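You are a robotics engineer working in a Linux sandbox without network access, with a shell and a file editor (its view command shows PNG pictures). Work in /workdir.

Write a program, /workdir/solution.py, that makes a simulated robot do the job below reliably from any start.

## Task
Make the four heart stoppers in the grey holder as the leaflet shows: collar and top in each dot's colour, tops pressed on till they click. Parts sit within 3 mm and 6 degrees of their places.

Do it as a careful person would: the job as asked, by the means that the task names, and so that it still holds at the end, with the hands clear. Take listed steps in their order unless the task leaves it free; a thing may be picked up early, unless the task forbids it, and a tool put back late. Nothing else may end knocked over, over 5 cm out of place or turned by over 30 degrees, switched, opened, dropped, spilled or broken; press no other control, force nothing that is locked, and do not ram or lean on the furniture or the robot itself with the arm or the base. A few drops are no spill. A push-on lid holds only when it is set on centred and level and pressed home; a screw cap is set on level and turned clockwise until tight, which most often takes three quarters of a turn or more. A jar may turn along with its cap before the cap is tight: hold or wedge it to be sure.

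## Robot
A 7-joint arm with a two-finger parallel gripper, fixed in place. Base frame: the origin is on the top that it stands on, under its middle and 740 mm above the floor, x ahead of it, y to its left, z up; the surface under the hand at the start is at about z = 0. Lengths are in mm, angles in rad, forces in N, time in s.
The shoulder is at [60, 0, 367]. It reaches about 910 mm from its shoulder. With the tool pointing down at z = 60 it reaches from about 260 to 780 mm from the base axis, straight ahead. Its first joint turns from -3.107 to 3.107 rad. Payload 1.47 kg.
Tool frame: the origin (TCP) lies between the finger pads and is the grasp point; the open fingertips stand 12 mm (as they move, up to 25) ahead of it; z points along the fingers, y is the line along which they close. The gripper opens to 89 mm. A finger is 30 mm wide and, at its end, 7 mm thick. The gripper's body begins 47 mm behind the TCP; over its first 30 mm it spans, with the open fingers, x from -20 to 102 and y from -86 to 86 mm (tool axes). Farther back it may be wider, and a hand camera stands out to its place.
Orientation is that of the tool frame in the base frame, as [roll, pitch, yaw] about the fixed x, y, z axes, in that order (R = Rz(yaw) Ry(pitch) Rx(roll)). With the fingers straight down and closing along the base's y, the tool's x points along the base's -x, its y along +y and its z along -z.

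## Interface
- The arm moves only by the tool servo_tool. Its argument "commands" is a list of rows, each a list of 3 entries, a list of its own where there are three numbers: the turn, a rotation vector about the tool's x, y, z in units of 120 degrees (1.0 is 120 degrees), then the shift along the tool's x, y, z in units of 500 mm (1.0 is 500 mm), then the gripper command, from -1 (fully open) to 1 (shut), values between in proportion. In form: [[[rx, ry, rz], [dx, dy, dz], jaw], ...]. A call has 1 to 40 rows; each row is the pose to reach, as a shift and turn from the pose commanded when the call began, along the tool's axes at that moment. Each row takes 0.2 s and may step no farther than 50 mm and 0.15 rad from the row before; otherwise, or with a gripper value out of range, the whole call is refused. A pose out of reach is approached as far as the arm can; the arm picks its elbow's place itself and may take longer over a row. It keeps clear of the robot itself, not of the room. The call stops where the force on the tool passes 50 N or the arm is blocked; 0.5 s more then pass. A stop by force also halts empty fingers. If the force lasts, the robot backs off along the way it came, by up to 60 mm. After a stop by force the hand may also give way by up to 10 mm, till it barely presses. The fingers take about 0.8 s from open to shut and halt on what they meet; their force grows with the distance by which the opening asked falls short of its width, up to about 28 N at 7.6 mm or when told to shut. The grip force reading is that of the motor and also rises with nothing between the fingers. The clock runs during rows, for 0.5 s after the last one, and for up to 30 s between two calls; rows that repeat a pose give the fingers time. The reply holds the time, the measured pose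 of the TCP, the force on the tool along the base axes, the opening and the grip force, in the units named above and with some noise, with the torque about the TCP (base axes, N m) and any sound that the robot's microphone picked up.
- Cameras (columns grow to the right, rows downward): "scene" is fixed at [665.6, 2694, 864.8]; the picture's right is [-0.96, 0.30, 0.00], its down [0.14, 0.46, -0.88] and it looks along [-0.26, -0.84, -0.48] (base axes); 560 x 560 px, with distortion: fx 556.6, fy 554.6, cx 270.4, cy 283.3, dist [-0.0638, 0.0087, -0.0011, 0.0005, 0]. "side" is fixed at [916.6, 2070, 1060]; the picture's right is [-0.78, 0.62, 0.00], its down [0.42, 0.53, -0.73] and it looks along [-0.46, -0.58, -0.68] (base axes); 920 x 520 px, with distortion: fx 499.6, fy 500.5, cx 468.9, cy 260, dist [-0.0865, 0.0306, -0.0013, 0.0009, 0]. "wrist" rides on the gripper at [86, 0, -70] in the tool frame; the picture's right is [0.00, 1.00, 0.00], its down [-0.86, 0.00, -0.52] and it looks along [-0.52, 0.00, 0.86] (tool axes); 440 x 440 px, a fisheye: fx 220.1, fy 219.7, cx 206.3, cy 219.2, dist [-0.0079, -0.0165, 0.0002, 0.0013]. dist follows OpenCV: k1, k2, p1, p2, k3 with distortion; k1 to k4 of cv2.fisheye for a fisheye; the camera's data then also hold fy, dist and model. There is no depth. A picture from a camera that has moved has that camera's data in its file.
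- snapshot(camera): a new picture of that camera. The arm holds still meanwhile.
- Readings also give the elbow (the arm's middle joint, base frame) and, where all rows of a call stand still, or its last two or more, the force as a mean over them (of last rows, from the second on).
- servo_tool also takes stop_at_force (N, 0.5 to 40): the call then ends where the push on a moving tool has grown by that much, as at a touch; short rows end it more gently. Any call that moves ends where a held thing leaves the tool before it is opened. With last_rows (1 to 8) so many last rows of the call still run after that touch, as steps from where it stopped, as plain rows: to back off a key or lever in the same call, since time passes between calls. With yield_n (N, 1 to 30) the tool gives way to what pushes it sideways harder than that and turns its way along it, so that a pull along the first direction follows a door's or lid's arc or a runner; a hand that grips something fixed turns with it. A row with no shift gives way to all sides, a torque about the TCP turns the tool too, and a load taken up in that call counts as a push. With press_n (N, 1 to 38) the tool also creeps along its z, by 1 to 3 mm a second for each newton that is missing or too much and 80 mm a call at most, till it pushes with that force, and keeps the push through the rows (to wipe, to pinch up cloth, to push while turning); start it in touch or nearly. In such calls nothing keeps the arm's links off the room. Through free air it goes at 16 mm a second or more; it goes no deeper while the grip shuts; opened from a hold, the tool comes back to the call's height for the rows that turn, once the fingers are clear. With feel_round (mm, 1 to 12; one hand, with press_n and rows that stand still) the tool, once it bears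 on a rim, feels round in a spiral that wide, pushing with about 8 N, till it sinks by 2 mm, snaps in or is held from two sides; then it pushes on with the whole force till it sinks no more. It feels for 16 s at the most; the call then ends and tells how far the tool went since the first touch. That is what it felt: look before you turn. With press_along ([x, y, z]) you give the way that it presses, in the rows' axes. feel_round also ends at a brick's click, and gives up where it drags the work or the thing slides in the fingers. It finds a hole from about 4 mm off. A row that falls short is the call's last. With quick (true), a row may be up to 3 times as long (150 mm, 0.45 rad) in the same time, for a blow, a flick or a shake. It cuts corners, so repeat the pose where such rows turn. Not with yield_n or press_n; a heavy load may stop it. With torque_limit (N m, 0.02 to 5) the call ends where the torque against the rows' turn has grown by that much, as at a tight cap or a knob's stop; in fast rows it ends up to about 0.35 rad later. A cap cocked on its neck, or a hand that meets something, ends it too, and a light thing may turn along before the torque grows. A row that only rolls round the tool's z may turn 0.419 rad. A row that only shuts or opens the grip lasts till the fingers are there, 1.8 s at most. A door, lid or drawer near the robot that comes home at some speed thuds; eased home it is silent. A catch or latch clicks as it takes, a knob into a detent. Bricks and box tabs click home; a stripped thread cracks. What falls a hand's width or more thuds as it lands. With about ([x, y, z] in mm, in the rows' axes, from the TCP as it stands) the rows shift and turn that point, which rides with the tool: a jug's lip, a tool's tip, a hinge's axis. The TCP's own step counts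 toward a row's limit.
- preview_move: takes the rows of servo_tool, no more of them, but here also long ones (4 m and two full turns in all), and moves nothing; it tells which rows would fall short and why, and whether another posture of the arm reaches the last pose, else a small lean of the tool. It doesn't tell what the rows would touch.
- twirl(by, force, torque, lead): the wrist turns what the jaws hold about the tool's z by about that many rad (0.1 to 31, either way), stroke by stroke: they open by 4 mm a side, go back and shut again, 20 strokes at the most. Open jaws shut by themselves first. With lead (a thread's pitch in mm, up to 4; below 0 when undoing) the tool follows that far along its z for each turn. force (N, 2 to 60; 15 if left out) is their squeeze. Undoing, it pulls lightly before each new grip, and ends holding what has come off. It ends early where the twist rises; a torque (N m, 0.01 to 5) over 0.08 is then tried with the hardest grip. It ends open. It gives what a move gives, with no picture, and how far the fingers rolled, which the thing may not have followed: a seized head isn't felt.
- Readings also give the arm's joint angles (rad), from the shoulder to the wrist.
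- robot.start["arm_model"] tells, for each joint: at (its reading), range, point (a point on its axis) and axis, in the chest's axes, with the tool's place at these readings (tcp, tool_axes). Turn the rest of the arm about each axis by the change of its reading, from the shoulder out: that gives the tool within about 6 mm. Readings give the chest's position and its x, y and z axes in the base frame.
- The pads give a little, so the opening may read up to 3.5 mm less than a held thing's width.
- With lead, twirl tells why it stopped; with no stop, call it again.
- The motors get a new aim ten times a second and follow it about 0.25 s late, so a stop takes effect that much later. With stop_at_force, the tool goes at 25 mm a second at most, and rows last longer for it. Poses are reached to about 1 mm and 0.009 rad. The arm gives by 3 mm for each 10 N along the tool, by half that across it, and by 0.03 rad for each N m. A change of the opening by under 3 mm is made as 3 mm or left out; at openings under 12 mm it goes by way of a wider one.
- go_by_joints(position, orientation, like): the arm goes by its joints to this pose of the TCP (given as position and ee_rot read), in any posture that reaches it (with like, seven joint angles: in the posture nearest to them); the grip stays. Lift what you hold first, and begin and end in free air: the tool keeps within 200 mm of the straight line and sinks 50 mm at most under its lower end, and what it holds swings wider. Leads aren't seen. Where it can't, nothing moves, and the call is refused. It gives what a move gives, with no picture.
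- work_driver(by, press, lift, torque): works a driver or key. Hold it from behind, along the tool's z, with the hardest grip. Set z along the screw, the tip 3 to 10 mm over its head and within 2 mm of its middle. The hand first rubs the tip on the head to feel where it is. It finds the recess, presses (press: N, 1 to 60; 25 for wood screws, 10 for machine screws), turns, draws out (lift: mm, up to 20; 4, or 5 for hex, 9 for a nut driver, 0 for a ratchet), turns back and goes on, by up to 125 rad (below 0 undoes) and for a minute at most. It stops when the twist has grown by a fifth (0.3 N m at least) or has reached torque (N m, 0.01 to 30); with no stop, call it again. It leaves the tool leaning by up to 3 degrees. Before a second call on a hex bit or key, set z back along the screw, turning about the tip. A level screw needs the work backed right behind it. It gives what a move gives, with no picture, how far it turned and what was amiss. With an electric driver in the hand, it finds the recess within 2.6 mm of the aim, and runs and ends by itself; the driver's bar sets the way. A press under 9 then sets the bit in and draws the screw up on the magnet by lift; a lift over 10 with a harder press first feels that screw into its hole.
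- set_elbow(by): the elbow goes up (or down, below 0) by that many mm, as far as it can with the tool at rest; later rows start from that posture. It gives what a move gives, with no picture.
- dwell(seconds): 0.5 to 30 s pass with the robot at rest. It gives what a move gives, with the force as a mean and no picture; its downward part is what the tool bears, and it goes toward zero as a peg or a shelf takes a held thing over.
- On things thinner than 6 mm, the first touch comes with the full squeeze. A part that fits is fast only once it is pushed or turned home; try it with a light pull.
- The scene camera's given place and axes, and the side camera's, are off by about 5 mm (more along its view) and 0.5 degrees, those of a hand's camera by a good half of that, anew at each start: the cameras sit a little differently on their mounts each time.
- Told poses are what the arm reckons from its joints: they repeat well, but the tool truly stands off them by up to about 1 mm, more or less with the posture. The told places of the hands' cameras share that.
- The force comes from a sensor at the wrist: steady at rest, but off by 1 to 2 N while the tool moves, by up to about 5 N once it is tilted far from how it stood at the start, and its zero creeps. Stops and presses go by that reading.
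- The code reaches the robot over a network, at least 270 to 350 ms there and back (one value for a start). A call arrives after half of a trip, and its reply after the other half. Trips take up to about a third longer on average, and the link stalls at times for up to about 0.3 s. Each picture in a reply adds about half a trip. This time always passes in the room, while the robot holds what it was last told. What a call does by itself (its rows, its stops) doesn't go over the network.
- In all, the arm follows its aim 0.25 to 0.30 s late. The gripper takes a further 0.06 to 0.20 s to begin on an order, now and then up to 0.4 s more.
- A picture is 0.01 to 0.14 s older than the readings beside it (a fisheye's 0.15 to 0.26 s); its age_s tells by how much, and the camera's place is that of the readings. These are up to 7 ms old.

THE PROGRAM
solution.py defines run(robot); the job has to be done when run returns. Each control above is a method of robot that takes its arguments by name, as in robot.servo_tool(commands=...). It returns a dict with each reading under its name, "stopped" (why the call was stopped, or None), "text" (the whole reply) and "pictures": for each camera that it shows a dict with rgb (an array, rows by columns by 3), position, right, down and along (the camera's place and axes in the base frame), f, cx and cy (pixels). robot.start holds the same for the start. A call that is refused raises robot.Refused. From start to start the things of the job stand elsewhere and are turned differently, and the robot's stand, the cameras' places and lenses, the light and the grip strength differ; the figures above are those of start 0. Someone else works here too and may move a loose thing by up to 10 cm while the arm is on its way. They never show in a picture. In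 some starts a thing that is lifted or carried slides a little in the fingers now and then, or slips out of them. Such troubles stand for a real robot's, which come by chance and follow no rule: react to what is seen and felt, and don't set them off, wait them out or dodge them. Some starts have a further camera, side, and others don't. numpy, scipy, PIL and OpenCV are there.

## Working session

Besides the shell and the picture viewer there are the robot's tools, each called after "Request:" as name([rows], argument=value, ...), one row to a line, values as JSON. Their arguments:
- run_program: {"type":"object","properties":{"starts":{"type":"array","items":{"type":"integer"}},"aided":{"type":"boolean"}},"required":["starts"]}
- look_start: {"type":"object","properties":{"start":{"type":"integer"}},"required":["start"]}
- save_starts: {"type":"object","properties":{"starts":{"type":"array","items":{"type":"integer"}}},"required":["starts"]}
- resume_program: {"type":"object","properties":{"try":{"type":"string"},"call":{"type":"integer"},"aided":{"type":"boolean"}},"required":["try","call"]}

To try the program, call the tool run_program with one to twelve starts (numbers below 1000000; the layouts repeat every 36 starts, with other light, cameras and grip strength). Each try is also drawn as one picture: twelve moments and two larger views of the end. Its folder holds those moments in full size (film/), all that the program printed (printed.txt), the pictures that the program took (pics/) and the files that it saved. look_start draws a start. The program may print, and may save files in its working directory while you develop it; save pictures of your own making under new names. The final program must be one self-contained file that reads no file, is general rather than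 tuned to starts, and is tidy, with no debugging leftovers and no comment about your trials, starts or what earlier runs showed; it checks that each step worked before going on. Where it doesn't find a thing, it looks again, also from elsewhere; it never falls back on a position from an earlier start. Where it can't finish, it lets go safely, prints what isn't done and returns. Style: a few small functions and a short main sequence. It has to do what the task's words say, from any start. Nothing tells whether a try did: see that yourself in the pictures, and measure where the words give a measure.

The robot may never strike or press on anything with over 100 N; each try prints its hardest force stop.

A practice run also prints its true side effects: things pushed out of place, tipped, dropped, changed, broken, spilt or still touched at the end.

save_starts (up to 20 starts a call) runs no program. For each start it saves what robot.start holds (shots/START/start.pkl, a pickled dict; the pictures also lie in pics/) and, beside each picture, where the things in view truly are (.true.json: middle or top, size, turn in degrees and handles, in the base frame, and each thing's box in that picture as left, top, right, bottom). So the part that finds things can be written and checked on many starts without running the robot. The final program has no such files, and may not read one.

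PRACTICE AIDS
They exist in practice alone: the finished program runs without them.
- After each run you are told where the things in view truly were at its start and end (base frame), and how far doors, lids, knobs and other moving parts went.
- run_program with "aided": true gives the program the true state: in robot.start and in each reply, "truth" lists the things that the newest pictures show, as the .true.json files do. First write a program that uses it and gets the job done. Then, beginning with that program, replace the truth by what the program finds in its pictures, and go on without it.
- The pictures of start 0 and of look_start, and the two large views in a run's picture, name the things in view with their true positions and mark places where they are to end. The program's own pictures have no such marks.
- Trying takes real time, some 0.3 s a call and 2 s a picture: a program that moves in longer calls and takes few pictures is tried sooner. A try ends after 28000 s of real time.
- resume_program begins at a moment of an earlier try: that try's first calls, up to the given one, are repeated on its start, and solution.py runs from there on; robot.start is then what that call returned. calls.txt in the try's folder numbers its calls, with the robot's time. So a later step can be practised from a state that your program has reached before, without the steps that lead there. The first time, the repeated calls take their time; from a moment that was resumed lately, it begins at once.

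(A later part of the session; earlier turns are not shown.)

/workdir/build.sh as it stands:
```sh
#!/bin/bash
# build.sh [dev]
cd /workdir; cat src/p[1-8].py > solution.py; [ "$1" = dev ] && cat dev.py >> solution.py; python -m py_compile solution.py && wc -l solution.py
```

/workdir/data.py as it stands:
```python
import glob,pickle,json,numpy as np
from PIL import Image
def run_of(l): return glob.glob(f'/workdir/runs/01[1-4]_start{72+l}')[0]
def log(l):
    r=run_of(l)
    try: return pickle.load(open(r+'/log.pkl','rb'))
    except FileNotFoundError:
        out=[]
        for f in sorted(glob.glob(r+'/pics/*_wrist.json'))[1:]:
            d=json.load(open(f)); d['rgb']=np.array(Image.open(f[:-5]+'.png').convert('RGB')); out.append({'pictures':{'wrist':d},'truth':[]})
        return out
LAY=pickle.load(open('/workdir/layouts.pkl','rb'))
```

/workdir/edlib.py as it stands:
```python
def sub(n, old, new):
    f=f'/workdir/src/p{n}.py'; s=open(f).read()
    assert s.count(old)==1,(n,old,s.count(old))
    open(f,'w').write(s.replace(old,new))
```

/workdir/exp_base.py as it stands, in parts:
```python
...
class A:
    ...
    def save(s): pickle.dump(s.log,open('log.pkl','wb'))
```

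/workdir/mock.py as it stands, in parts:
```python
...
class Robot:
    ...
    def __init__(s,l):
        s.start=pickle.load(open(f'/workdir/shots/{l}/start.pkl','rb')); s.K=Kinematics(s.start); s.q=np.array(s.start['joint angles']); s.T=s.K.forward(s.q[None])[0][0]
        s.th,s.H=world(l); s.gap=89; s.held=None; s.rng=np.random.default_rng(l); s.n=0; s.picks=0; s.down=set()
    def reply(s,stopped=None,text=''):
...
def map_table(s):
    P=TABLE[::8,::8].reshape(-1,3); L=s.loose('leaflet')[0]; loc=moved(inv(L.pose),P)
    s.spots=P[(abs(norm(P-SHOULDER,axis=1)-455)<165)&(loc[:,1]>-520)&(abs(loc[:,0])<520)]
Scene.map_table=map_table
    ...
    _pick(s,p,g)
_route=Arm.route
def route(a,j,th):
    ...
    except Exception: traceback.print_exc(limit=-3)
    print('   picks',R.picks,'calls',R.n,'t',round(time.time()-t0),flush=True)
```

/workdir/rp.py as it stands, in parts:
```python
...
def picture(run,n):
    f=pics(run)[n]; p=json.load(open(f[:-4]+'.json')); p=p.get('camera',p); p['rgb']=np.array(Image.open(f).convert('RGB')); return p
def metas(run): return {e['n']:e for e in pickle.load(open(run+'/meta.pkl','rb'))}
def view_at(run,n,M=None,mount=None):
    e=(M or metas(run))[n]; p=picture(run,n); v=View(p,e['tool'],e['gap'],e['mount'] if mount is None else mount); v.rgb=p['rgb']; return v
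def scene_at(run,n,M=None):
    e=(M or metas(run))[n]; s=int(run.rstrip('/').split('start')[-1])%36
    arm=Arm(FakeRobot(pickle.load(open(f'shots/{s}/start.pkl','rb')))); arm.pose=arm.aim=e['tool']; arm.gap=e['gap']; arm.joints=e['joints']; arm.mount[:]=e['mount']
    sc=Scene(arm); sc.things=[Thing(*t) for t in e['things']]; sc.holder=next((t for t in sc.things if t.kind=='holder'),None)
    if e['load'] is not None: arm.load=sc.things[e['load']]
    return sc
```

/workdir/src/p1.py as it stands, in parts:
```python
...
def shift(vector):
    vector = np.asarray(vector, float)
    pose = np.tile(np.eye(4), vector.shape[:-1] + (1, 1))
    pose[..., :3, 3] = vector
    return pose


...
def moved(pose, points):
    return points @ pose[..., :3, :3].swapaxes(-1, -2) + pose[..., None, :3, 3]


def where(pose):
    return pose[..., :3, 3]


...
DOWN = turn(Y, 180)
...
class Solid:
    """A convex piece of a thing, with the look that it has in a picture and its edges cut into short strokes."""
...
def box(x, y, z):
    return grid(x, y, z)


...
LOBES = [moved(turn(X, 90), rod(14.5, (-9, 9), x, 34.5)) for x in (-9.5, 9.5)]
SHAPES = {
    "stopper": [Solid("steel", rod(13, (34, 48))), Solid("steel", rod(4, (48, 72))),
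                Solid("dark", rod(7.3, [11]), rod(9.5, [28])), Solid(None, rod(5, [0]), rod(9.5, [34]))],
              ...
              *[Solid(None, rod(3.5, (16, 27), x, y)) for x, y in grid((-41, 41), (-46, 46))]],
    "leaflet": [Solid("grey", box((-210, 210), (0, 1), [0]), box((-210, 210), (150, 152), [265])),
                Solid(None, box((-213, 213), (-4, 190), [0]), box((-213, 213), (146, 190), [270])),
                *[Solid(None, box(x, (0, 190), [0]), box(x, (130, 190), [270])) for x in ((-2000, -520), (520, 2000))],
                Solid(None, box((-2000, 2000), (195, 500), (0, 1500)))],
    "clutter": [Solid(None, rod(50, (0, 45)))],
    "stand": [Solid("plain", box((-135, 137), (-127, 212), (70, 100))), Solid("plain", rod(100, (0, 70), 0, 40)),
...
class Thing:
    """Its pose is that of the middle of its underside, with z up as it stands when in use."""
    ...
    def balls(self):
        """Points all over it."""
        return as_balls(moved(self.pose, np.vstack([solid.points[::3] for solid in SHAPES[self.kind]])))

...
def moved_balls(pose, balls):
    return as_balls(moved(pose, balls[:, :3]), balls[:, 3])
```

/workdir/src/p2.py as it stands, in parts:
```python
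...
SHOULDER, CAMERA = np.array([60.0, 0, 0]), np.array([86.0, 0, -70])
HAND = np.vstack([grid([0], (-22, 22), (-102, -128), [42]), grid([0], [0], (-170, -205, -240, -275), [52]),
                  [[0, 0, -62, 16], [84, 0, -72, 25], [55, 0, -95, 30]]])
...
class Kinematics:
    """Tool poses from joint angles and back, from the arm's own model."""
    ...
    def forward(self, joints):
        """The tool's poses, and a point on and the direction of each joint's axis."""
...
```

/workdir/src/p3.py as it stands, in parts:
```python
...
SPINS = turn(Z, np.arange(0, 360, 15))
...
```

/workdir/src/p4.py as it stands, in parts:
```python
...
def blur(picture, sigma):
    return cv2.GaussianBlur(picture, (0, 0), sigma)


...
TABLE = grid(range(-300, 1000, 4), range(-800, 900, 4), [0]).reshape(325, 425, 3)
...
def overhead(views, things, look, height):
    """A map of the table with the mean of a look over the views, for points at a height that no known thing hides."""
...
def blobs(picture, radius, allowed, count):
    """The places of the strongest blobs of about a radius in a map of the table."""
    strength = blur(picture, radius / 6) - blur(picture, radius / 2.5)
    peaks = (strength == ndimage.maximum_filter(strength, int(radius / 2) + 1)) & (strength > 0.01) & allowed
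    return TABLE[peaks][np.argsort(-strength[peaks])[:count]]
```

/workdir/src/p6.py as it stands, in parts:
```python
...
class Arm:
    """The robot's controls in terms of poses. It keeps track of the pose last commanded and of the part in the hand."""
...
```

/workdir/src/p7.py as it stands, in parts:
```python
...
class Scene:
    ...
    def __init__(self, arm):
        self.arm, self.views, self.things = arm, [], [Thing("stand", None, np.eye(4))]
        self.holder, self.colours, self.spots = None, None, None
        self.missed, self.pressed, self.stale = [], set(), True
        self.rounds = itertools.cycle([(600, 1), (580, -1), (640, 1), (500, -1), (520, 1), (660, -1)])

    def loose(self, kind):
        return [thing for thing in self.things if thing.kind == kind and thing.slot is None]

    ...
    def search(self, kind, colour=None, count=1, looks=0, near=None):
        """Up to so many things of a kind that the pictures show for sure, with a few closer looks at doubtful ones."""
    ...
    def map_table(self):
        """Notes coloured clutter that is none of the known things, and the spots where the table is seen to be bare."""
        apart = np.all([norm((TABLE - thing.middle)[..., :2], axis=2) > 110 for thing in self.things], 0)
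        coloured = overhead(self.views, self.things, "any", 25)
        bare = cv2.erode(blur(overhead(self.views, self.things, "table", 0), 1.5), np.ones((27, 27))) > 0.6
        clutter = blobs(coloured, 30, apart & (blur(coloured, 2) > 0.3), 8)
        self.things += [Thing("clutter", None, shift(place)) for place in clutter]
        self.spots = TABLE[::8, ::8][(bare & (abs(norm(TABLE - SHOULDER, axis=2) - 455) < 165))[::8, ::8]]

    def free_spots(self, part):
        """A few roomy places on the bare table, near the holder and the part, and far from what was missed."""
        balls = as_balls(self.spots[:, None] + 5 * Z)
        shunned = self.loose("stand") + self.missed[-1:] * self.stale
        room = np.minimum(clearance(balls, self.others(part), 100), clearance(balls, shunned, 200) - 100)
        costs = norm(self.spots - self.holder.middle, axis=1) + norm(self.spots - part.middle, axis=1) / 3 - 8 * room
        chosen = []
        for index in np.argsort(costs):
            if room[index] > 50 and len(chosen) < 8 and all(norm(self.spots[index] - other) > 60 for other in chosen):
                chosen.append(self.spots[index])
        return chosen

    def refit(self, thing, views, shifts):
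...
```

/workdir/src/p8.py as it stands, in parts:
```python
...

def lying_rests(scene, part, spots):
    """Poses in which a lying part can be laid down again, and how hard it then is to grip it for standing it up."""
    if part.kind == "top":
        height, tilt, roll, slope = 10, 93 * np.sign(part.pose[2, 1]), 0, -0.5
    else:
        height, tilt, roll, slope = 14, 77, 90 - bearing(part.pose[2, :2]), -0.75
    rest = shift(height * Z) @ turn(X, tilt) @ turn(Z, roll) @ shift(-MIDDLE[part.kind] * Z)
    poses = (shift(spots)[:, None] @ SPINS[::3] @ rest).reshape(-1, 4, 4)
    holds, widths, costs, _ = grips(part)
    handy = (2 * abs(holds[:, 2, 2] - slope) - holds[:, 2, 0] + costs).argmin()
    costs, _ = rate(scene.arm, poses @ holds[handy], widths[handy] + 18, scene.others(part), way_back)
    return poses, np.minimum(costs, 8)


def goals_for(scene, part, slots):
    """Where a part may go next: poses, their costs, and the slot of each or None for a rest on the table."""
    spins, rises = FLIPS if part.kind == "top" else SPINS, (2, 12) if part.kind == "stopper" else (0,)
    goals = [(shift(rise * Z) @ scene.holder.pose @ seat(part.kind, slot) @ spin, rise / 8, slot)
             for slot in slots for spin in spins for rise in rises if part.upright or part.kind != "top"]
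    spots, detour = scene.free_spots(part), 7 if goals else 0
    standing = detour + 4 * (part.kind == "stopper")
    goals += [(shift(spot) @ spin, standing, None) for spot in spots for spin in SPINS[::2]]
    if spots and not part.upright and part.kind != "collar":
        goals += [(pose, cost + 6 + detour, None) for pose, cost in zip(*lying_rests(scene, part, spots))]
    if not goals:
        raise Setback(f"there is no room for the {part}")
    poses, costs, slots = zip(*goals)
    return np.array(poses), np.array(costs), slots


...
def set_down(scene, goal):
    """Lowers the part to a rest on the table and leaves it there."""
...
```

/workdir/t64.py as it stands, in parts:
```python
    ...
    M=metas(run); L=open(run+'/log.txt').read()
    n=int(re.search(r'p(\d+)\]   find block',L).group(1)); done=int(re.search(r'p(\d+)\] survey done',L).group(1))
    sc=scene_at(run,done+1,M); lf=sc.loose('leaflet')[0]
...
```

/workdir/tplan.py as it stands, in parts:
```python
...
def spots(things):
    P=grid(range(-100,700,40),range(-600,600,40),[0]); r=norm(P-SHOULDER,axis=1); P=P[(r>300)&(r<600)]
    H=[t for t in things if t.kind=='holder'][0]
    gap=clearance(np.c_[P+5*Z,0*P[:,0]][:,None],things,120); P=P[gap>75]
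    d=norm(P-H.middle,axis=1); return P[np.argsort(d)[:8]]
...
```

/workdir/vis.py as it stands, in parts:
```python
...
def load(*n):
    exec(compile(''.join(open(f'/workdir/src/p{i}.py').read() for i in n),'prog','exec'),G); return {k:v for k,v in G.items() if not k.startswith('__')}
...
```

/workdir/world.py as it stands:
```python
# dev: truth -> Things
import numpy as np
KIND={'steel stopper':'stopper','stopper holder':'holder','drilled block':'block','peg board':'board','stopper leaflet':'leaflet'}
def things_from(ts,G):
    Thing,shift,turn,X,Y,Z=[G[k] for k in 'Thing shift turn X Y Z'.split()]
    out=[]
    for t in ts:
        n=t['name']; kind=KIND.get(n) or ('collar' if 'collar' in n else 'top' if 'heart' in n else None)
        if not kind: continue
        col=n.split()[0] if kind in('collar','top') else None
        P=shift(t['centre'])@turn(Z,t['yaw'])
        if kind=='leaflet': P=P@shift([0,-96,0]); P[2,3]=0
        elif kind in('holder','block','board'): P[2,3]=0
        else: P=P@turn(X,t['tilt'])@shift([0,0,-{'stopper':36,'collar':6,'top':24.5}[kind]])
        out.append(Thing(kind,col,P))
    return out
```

View /workdir/v/m.png

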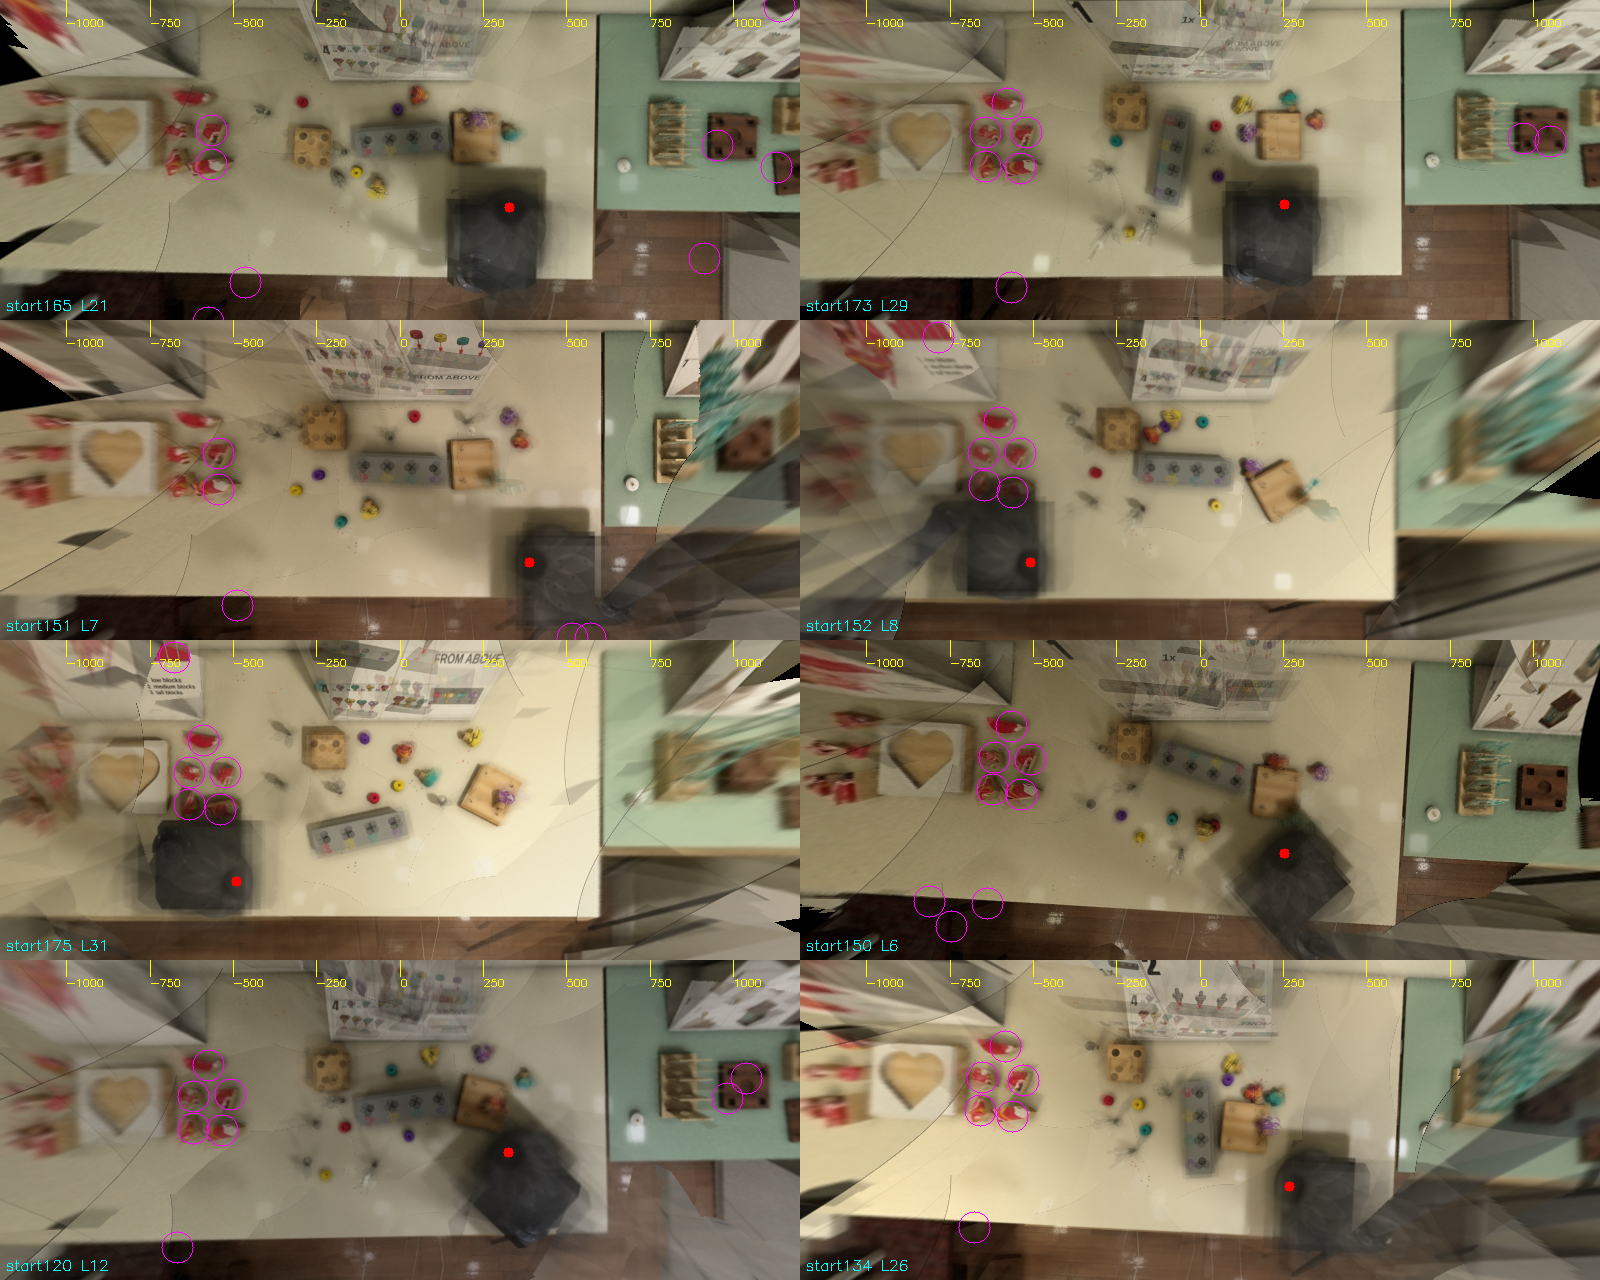

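```bash
cd /workdir; export OMP_NUM_THREADS=1 OPENBLAS_NUM_THREADS=1; cat > t66.py <<'EOF'
import sys,re
from rp import *
np.set_printoptions(precision=0,suppress=True)
im=np.full((500,1000,3),255,np.uint8)
def pt(p): return (int((p[0]+1000)/2),int((240-p[1])/2))
cv2.rectangle(im,pt((-1000,190)),pt((600,-590)),(0,0,0),1); cv2.rectangle(im,pt((-210,190)),pt((210,0)),(0,0,0),1)
R=[];low=[]
for run in sorted(glob.glob('runs/02[4-9]_*')+glob.glob('runs/03*')):
    try: M=metas(run); L=open(run+'/log.txt').read(); P=pickle.load(open(run+'/path.pkl','rb'))
    except Exception: continue
    lf=[t for t in M[max(M)]['things'] if t[0]=='leaflet'][0][2]; T=inv(lf)
    held=np.array([10<p[6]<52 and abs(p[6]-q[6])<1 and min(abs(p[6]-w) for w in(18,25.6,29.6,47.6))<1 and p[3][2]>100 for p,q in zip(P[1:],P)])
    X_=moved(T,np.array([p[3] for p in P]))
    for k in np.flatnonzero(held):
        if P[k+1][1].startswith('go'): cv2.line(im,pt(X_[k]),pt(X_[k+1]),(190,190,255) if '128' not in run else (255,160,0),1)
    for m in re.finditer(r'SET DOWN \[(.*?)\]',L):
        p=moved(T,np.array([[float(x) for x in m.group(1).split()]]))[0]; R.append(p)
    if '128' in run: cv2.circle(im,pt(moved(T,np.array([[302,536,146.]]))[0]),6,(0,160,0),2)
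    # how low the arm gets over the neighbours
    K=Kinematics(pickle.load(open(f"shots/{int(run.split('start')[1])%36}/start.pkl",'rb'))); J=np.array([p[4] for p in P])
    B=np.concatenate([K.balls(J),moved_balls(K.forward(J)[0],HAND)],1).reshape(-1,4); C=moved(T,B[:,:3]); z=C[:,2]-B[:,3]
    right=(C[:,0]+B[:,3]>680)&(C[:,1]+B[:,3]>-330); left=(C[:,0]-B[:,3]<-500)&(C[:,1]+B[:,3]>-330)
    low.append((run[9:],int(z[right].min(initial=999)),int(z[left].min(initial=999))))
for p in R: cv2.circle(im,pt(p),3,(255,0,0),-1)
R=np.array(R); print(len(R),'y pct',np.percentile(R[:,1],[0,10,25,50,75]),'x pct',np.percentile(R[:,0],[0,5,50,95,100]))
print([l for l in low if l[1]<160 or l[2]<70])
Image.fromarray(im).resize((1500,750)).save('v/m.png')
EOF
python t66.py
```

```text
216 y pct [-523. -506. -469. -381. -266.] x pct [-371. -320. -134.  391.  553.]
[('start21', 18, 999), ('start110', 145, 999), ('start111', 89, 999), ('start113', 105, 999), ('start122', 30, 999), ('start132', 36, 999), ('start138', 17, 999), ('start140', 23, 999), ('start141', 44, 999), ('start143', 22, 999), ('start165', 64, 999)]
```

View /workdir/v/m.png

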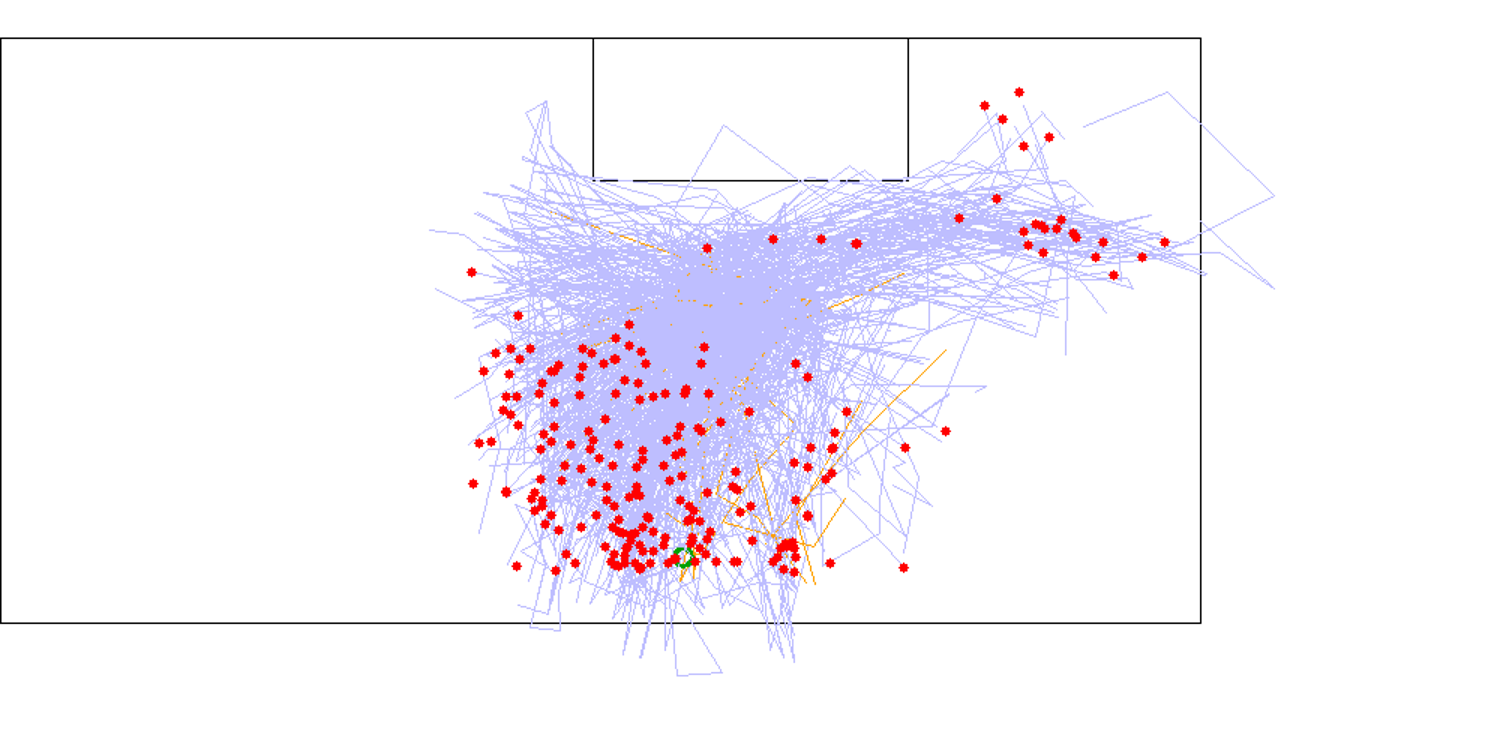

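```bash
cd /workdir; export OMP_NUM_THREADS=1 OPENBLAS_NUM_THREADS=1; cat > ed3.py <<'EOF'
from edlib import sub
sub(1,'''    "leaflet": [Solid("grey", box((-210, 210), (0, 1), [0]), box((-210, 210), (150, 152), [265])),
                Solid(None, box((-213, 213), (-4, 190), [0]), box((-213, 213), (146, 190), [270])),
                *[Solid(None, box(x, (0, 190), [0]), box(x, (130, 190), [270])) for x in ((-2000, -520), (520, 2000))],
                Solid(None, box((-2000, 2000), (195, 500), (0, 1500)))],
''','''    "leaflet": [Solid("grey", box((-210, 210), (0, 1), [0]), box((-210, 210), (150, 152), [265])),
                Solid(None, box((-213, 213), (-4, 190), [0]), box((-213, 213), (146, 190), [270])),
                WALL, *NEIGHBOURS],
''')
sub(1,'''SHAPES = {
''','''# The arm also keeps out of the wall behind the leaflet, and of the leaflets and kits of the work places beside it.
WALL = Solid(None, box((-2000, 2000), (195, 500), (0, 1500)))
NEIGHBOURS = [*[Solid(None, box(x, (0, 190), [0]), box(x, (130, 190), [270])) for x in ((-2000, -520), (520, 2000))],
              Solid(None, box((-2000, -600), (-340, 0), (0, 50))), Solid(None, box((640, 2000), (-380, 0), (0, 130)))]
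SHAPES = {
''')
sub(7,'''        bare = cv2.erode(blur(overhead(self.views, self.things, "table", 0), 1.5), np.ones((27, 27))) > 0.6
        clutter = blobs(coloured, 30, apart & (blur(coloured, 2) > 0.3), 8)
        self.things += [Thing("clutter", None, shift(place)) for place in clutter]
        self.spots = TABLE[::8, ::8][(bare & (abs(norm(TABLE - SHOULDER, axis=2) - 455) < 165))[::8, ::8]]
''','''        table = blur(overhead(self.views, self.things, "table", 0), 1.5)
        clutter = blobs(coloured, 30, apart & (blur(coloured, 2) > 0.3), 8)
        self.things += [Thing("clutter", None, shift(place)) for place in clutter]
        bare = ((cv2.erode(table, np.ones((27, 27))) > 0.6) & (abs(norm(TABLE - SHOULDER, axis=2) - 455) < 165))[::8, ::8]
        inland = 4 * ndimage.distance_transform_edt(cv2.morphologyEx(table, cv2.MORPH_CLOSE, np.ones((55, 55))) > 0.5)
        self.spots, self.inland = TABLE[::8, ::8][bare], inland[::8, ::8][bare]
''')
sub(7,'''        self.holder, self.colours, self.spots = None, None, None
''','''        self.holder, self.colours, self.spots, self.inland = None, None, None, None
''')
sub(7,'''        """A few roomy places on the bare table, near the holder and the part, and far from what was missed."""
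''','''        """A few roomy places on the table, near the holder and the part and far from the edge, with their costs."""
''')
sub(7,'''        chosen = []
        for index in np.argsort(costs):
            if room[index] > 50 and len(chosen) < 8 and all(norm(self.spots[index] - other) > 60 for other in chosen):
                chosen.append(self.spots[index])
        return chosen
''','''        risks, chosen = np.maximum(220 - self.inland, 0) / 40, []
        for index in np.argsort(costs + 200 * risks):
            if room[index] > 50 and len(chosen) < 8 and all(norm(self.spots[chosen] - self.spots[index], axis=1) > 60):
                chosen.append(index)
        return self.spots[chosen], risks[chosen]
''')
sub(8,'''    spots, detour = scene.free_spots(part), 7 if goals else 0
    standing = detour + 4 * (part.kind == "stopper")
    goals += [(shift(spot) @ spin, standing, None) for spot in spots for spin in SPINS[::2]]
    if spots and not part.upright and part.kind != "collar":
        goals += [(pose, cost + 6 + detour, None) for pose, cost in zip(*lying_rests(scene, part, spots))]
''','''    detour = 7 if goals else 0
    for spot, risk in zip(*scene.free_spots(part)):
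        goals += [(shift(spot) @ spin, detour + risk + 4 * (part.kind == "stopper"), None) for spin in SPINS[::2]]
        if not part.upright and part.kind != "collar":
            goals += [(pose, detour + risk + 6 + cost, None) for pose, cost in zip(*lying_rests(scene, part, spot))]
''')
sub(8,'def lying_rests(scene, part, spots):','def lying_rests(scene, part, spot):')
sub(8,'''    poses = (shift(spots)[:, None] @ SPINS[::3] @ rest).reshape(-1, 4, 4)
''','''    poses = shift(spot) @ SPINS[::3] @ rest
''')
sub(7,'''        costs = norm(self.spots - self.holder.middle, axis=1) + norm(self.spots - part.middle, axis=1) / 3 - 8 * room
''','''        costs = norm(self.spots - self.holder.middle, axis=1) + norm(self.spots - part.middle, axis=1) / 3 - 8 * room
''')
s=open('mock.py').read()
s=s.replace("s.spots=P[(abs(norm(P-SHOULDER,axis=1)-455)<165)&(loc[:,1]>-520)&(abs(loc[:,0])<520)]","ok=(abs(norm(P-SHOULDER,axis=1)-455)<165)&(loc[:,1]>-530)&(loc[:,0]>-440)&(loc[:,0]<545); s.spots=P[ok]; s.inland=np.minimum(loc[:,1]+590,600-loc[:,0])[ok]")
s=s.replace("_route=Arm.route","_sd=set_down\ndef set_down(s,g):\n    R.rests.append(moved(inv(s.loose('leaflet')[0].pose),where(g)[None])[0,:2].astype(int).tolist()); _sd(s,g)\n_route=Arm.route").replace("s.down=set()","s.down=set(); s.rests=[]").replace("'t',round(time.time()-t0),","'t',round(time.time()-t0),R.rests,")
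open('mock.py','w').write(s)
EOF
python ed3.py && ./build.sh dev && cat src/p[1-8].py | awk 'length>120'; cat > t67.py <<'EOF'
import sys,re
from rp import *
tiles=[]
for run in sys.argv[1:]:
    M=metas(run); L=open(run+'/log.txt').read()
    done=int(re.search(r'p(\d+)\] survey done',L).group(1))
    sc=scene_at(run,done+1,M); lf=sc.loose('leaflet')[0]; sc.things=[t for t in sc.things if t.kind!='clutter']
    sc.views=[view_at(run,k,M,M[done+1]['mount']) for k in range(1,done+1)]
    table=blur(overhead(sc.views,sc.things,'table',0),1.5); closed=cv2.morphologyEx(table,cv2.MORPH_CLOSE,np.ones((55,55)))>0.5
    sc.map_table(); sc.stale=False; sc.things=[t for t in sc.things if t.kind!='stopper']
    im=np.ascontiguousarray(np.dstack([table*255,table*255,closed*200]).astype(np.uint8))
    def pt(p): return (int((p[1]+800)/4),int((p[0]+300)/4))
    for p in sc.spots: cv2.circle(im,pt(p),1,(0,120,0),-1)
    sp,r=sc.free_spots(sc.loose('top')[0])
    for p,c in zip(sp,r): cv2.circle(im,pt(p),4,(255,0,0),-1); cv2.putText(im,'%.1f'%c,pt(p),0,0.35,(0,0,0))
    cv2.putText(im,run[9:],(5,315),0,0.5,(0,255,255)); tiles.append(im)
Image.fromarray(np.vstack([np.hstack(tiles[i:i+4]) for i in range(0,len(tiles),4)])).save('v/m.png')
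EOF
python t67.py runs/031_start165 runs/031_start173 runs/031_start151 runs/031_start152 runs/031_start175 runs/030_start150 runs/030_start120 runs/029_start134 runs/028_start128 runs/031_start145 runs/030_start157 runs/029_start138
```

```text
1529 solution.py
        bare = ((cv2.erode(table, np.ones((27, 27))) > 0.6) & (abs(norm(TABLE - SHOULDER, axis=2) - 455) < 165))[::8, ::8]
```

View /workdir/v/m.png

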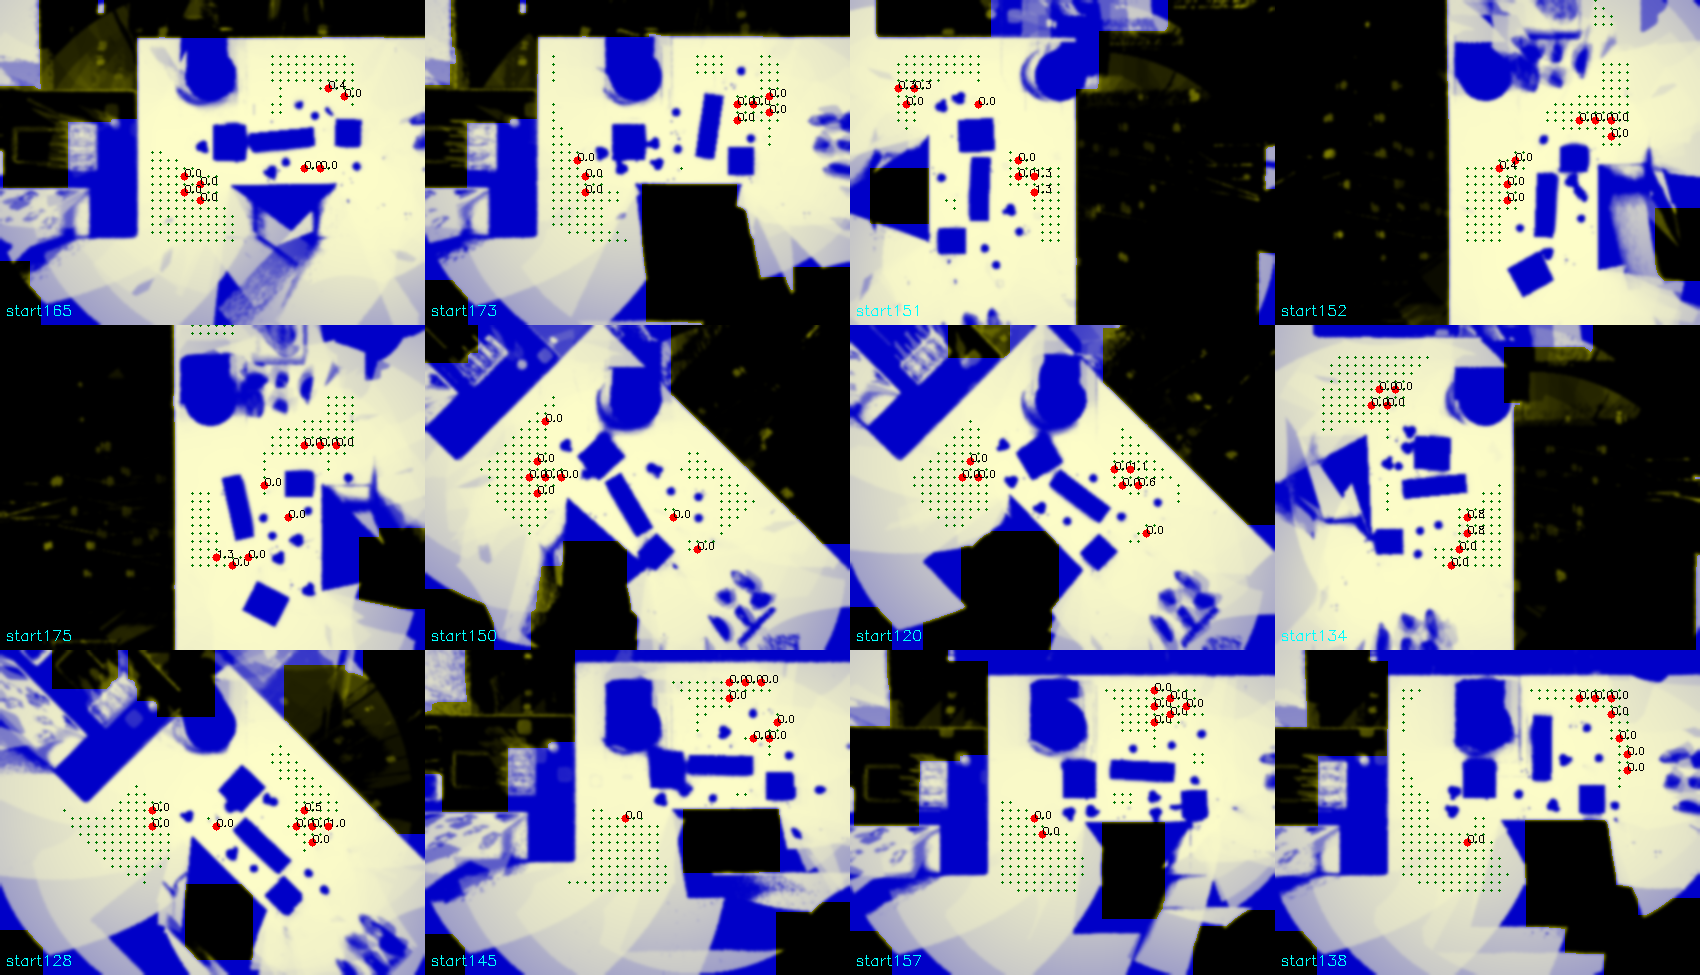

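```bash
cd /workdir; export OMP_NUM_THREADS=1 OPENBLAS_NUM_THREADS=1; cat > ed4.py <<'EOF'
from edlib import sub
sub(7,'''        """Notes coloured clutter that is none of the known things, and the spots where the table is seen to be bare."""
''','''        """Notes coloured clutter that is none of the known things, and bare spots with their way to the edge."""
''')
sub(7,'''        table = blur(overhead(self.views, self.things, "table", 0), 1.5)
''','''        table = blur(overhead(self.views, self.things, "table", 0), 1.5) > 0.6
''')
sub(7,'''        bare = ((cv2.erode(table, np.ones((27, 27))) > 0.6) & (abs(norm(TABLE - SHOULDER, axis=2) - 455) < 165))[::8, ::8]
        inland = 4 * ndimage.distance_transform_edt(cv2.morphologyEx(table, cv2.MORPH_CLOSE, np.ones((55, 55))) > 0.5)
        self.spots, self.inland = TABLE[::8, ::8][bare], inland[::8, ::8][bare]
''','''        handy = ndimage.minimum_filter(table, 27) & (abs(norm(TABLE - SHOULDER, axis=2) - 455) < 165)
        inland = 4 * ndimage.distance_transform_edt(ndimage.binary_closing(table, np.ones((3, 3)), 27))
        self.spots, self.inland = (picture[::8, ::8][handy[::8, ::8]] for picture in (TABLE, inland))
''')
sub(7,'''axis=1) > 60):''','''axis=1) > 70):''')
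EOF
python ed4.py && ./build.sh dev && cat src/p[1-8].py | awk 'length>120'; sed -i 's/^    table=blur.*$/    table=blur(overhead(sc.views,sc.things,"table",0),1.5); closed=ndimage.binary_closing(table>0.6,np.ones((3,3)),27)/' t67.py; python t67.py runs/028_start128 runs/031_start145 runs/030_start157 runs/029_start138; (python mock.py $(seq 0 2 35) > v/mockA.txt 2>&1 &  python mock.py $(seq 1 2 35) > v/mockB.txt 2>&1 & ) ; sleep 1
```

```text
1529 solution.py
```

View /workdir/v/m.png

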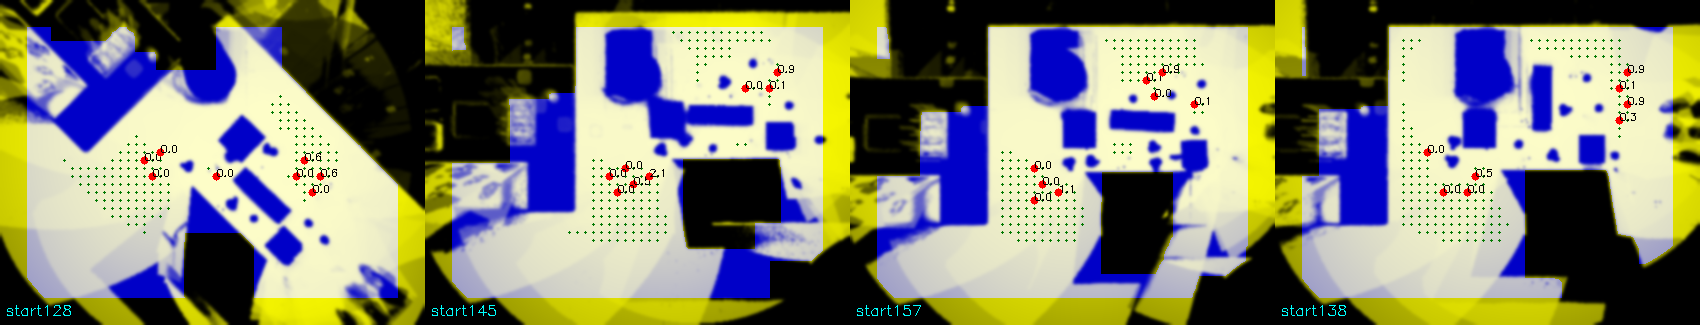

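```bash
sleep 570; cat /workdir/v/mockA.txt /workdir/v/mockB.txt | grep -c "^layout"
```

```text
26
```

```bash
for i in $(seq 57); do pgrep -f mock.py >/dev/null || break; sleep 10; done; cat /workdir/v/mockA.txt /workdir/v/mockB.txt | grep -v "   pick \|   route\|All four" | paste -sd' ' | sed 's/layout/\nL/g' | cut -c1-260
```

```text
L 0    picks 18 calls 308 t 47 [[-49, -254], [198, -305], [108, -304], [185, -96], [-49, -278], [386, 98]] 
L 2    picks 17 calls 297 t 48 [[-263, -292], [-126, -360], [-150, -360], [-60, -88], [234, -65]] 
L 4    picks 19 calls 341 t 60 [[-308, -213], [-276, -301], [-180, -269], [-308, -230], [-308, -205], [-155, -365], [107, -78]] 
L 6    picks 16 calls 277 t 46 [[286, 71], [-324, -372], [-157, -222], [-314, -191]] 
L 8    picks 17 calls 300 t 45 [[-97, -368], [-73, -368], [-233, -336], [-417, 16], [-425, 80]] 
L 10    picks 17 calls 304 t 51 [[-257, -361], [-193, -246], [299, -93], [-104, -338], [-126, -221]] 
L 12    picks 18 calls 308 t 52 [[-151, -366], [-215, -305], [-78, -348], [350, 38], [-284, -238], [97, -73]] 
L 14    picks 17 calls 308 t 43 [[-326, -351], [-326, -223], [-230, -199], [-230, -223], [378, -64]] 
L 16    picks 17 calls 293 t 50 [[-193, -373], [407, -22], [319, 73], [-65, -374], [319, -22]] 
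L 18    UNREACHABLE [458.   63.7 298.4]    picks 16 calls 290 t 39 [[-257, -244], [-166, -335], [-280, -357], [330, 26]] 
L 20    picks 17 calls 295 t 45 [[-147, -321], [33, -276], [-32, -276], [-57, -276], [-12, -321]] 
L 22    picks 17 calls 282 t 45 [[-130, -337], [-226, -273], [382, -50], [-16, -387], [29, -242]] 
L 24    picks 16 calls 277 t 46 [[-264, -274], [-104, -339], [55, -83], [247, -83]] 
L 26    picks 16 calls 285 t 42 [[-327, -312], [-26, -71], [-99, -228], [-104, -324]] 
L 28    picks 18 calls 313 t 51 [[-177, -211], [61, -165], [-273, -396], [-241, -243], [110, -148], [174, -84]] 
L 30    picks 19 calls 330 t 64 [[-71, -351], [-263, -358], [-263, -142], [-263, -262], [-103, -198], [-263, -191], [25, -71]] 
L 32    picks 17 calls 288 t 43 [[-73, -321], [-169, -289], [391, -15], [374, -32], [22, -385]] 
L 34    picks 18 calls 320 t 59 [[-239, -353], [-197, -269], [362, 48], [-179, -285], [-95, -57], [-214, -223]] 
L 1    picks 17 calls 311 t 47 [[-208, -348], [-112, -284], [-158, -202], [-208, -284], [15, -380]] 
L 3    picks 16 calls 290 t 46 [[-140, -243], [-362, -343], [-170, -340], [304, -43]] 
L 5    picks 17 calls 308 t 47 [[-344, -349], [-256, -233], [-414, -284], [-280, -234], [-144, -229]] 
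L 7    picks 15 calls 270 t 43 [[110, -70], [-81, -294], [46, -358]] 
L 9    picks 17 calls 305 t 40 [[-295, -322], [-295, -226], [-167, -290], [80, -65], [312, 94]] 
L 11    picks 18 calls 304 t 49 [[-321, -256], [-225, -248], [-321, -344], [-97, -377], [400, -74], [319, -25]] 
L 13    picks 17 calls 311 t 43 [[-226, -269], [-34, -366], [293, 17], [29, -78], [93, -110]] 
L 15    picks 17 calls 297 t 50 [[-226, -313], [-226, -337], [189, -114], [-34, -370], [318, -18]] 
L 17    picks 16 calls 296 t 41 [[-122, -340], [-150, -228], [58, -330], [310, 45]] 
L 19    picks 16 calls 283 t 44 [[-157, -324], [91, -306], [-21, -281], [22, -373]] 
L 21    picks 17 calls 298 t 50 [[-181, -91], [-249, -346], [75, -64], [338, -68], [-154, -380]] 
L 23    picks 17 calls 296 t 42 [[146, -358], [18, -358], [-366, -38], [-70, -70], [50, -70]] 
L 25    UNREACHABLE [461.4  27.  279.6]    UNREACHABLE [461.4  27.  279.6]    picks 17 calls 297 t 45 [[-182, -373], [-267, -333], [-154, -355], [-41, -378], [-290, -220]] 
L 27    UNREACHABLE [460.7  41.6 321.5]    picks 16 calls 286 t 44 [[-274, -376], [-95, -283], [-164, -216], [-76, -79]] 
L 29    picks 18 calls 302 t 57 [[-180, -238], [-262, -319], [-358, -255], [50, -64], [-198, -255], [-326, -159]] 
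L 31    picks 20 calls 347 t 62 [[113, -385], [113, -361], [-103, -137], [81, -265], [-349, -90], [-15, -105], [-384, 104], [-335, -137]] 
L 33    picks 16 calls 291 t 42 [[-329, -263], [-193, -308], [-306, -376], [326, 30]] 
L 35    picks 16 calls 298 t 39 [[-81, -262], [-177, -294], [302, -69], [-113, -358]]
```

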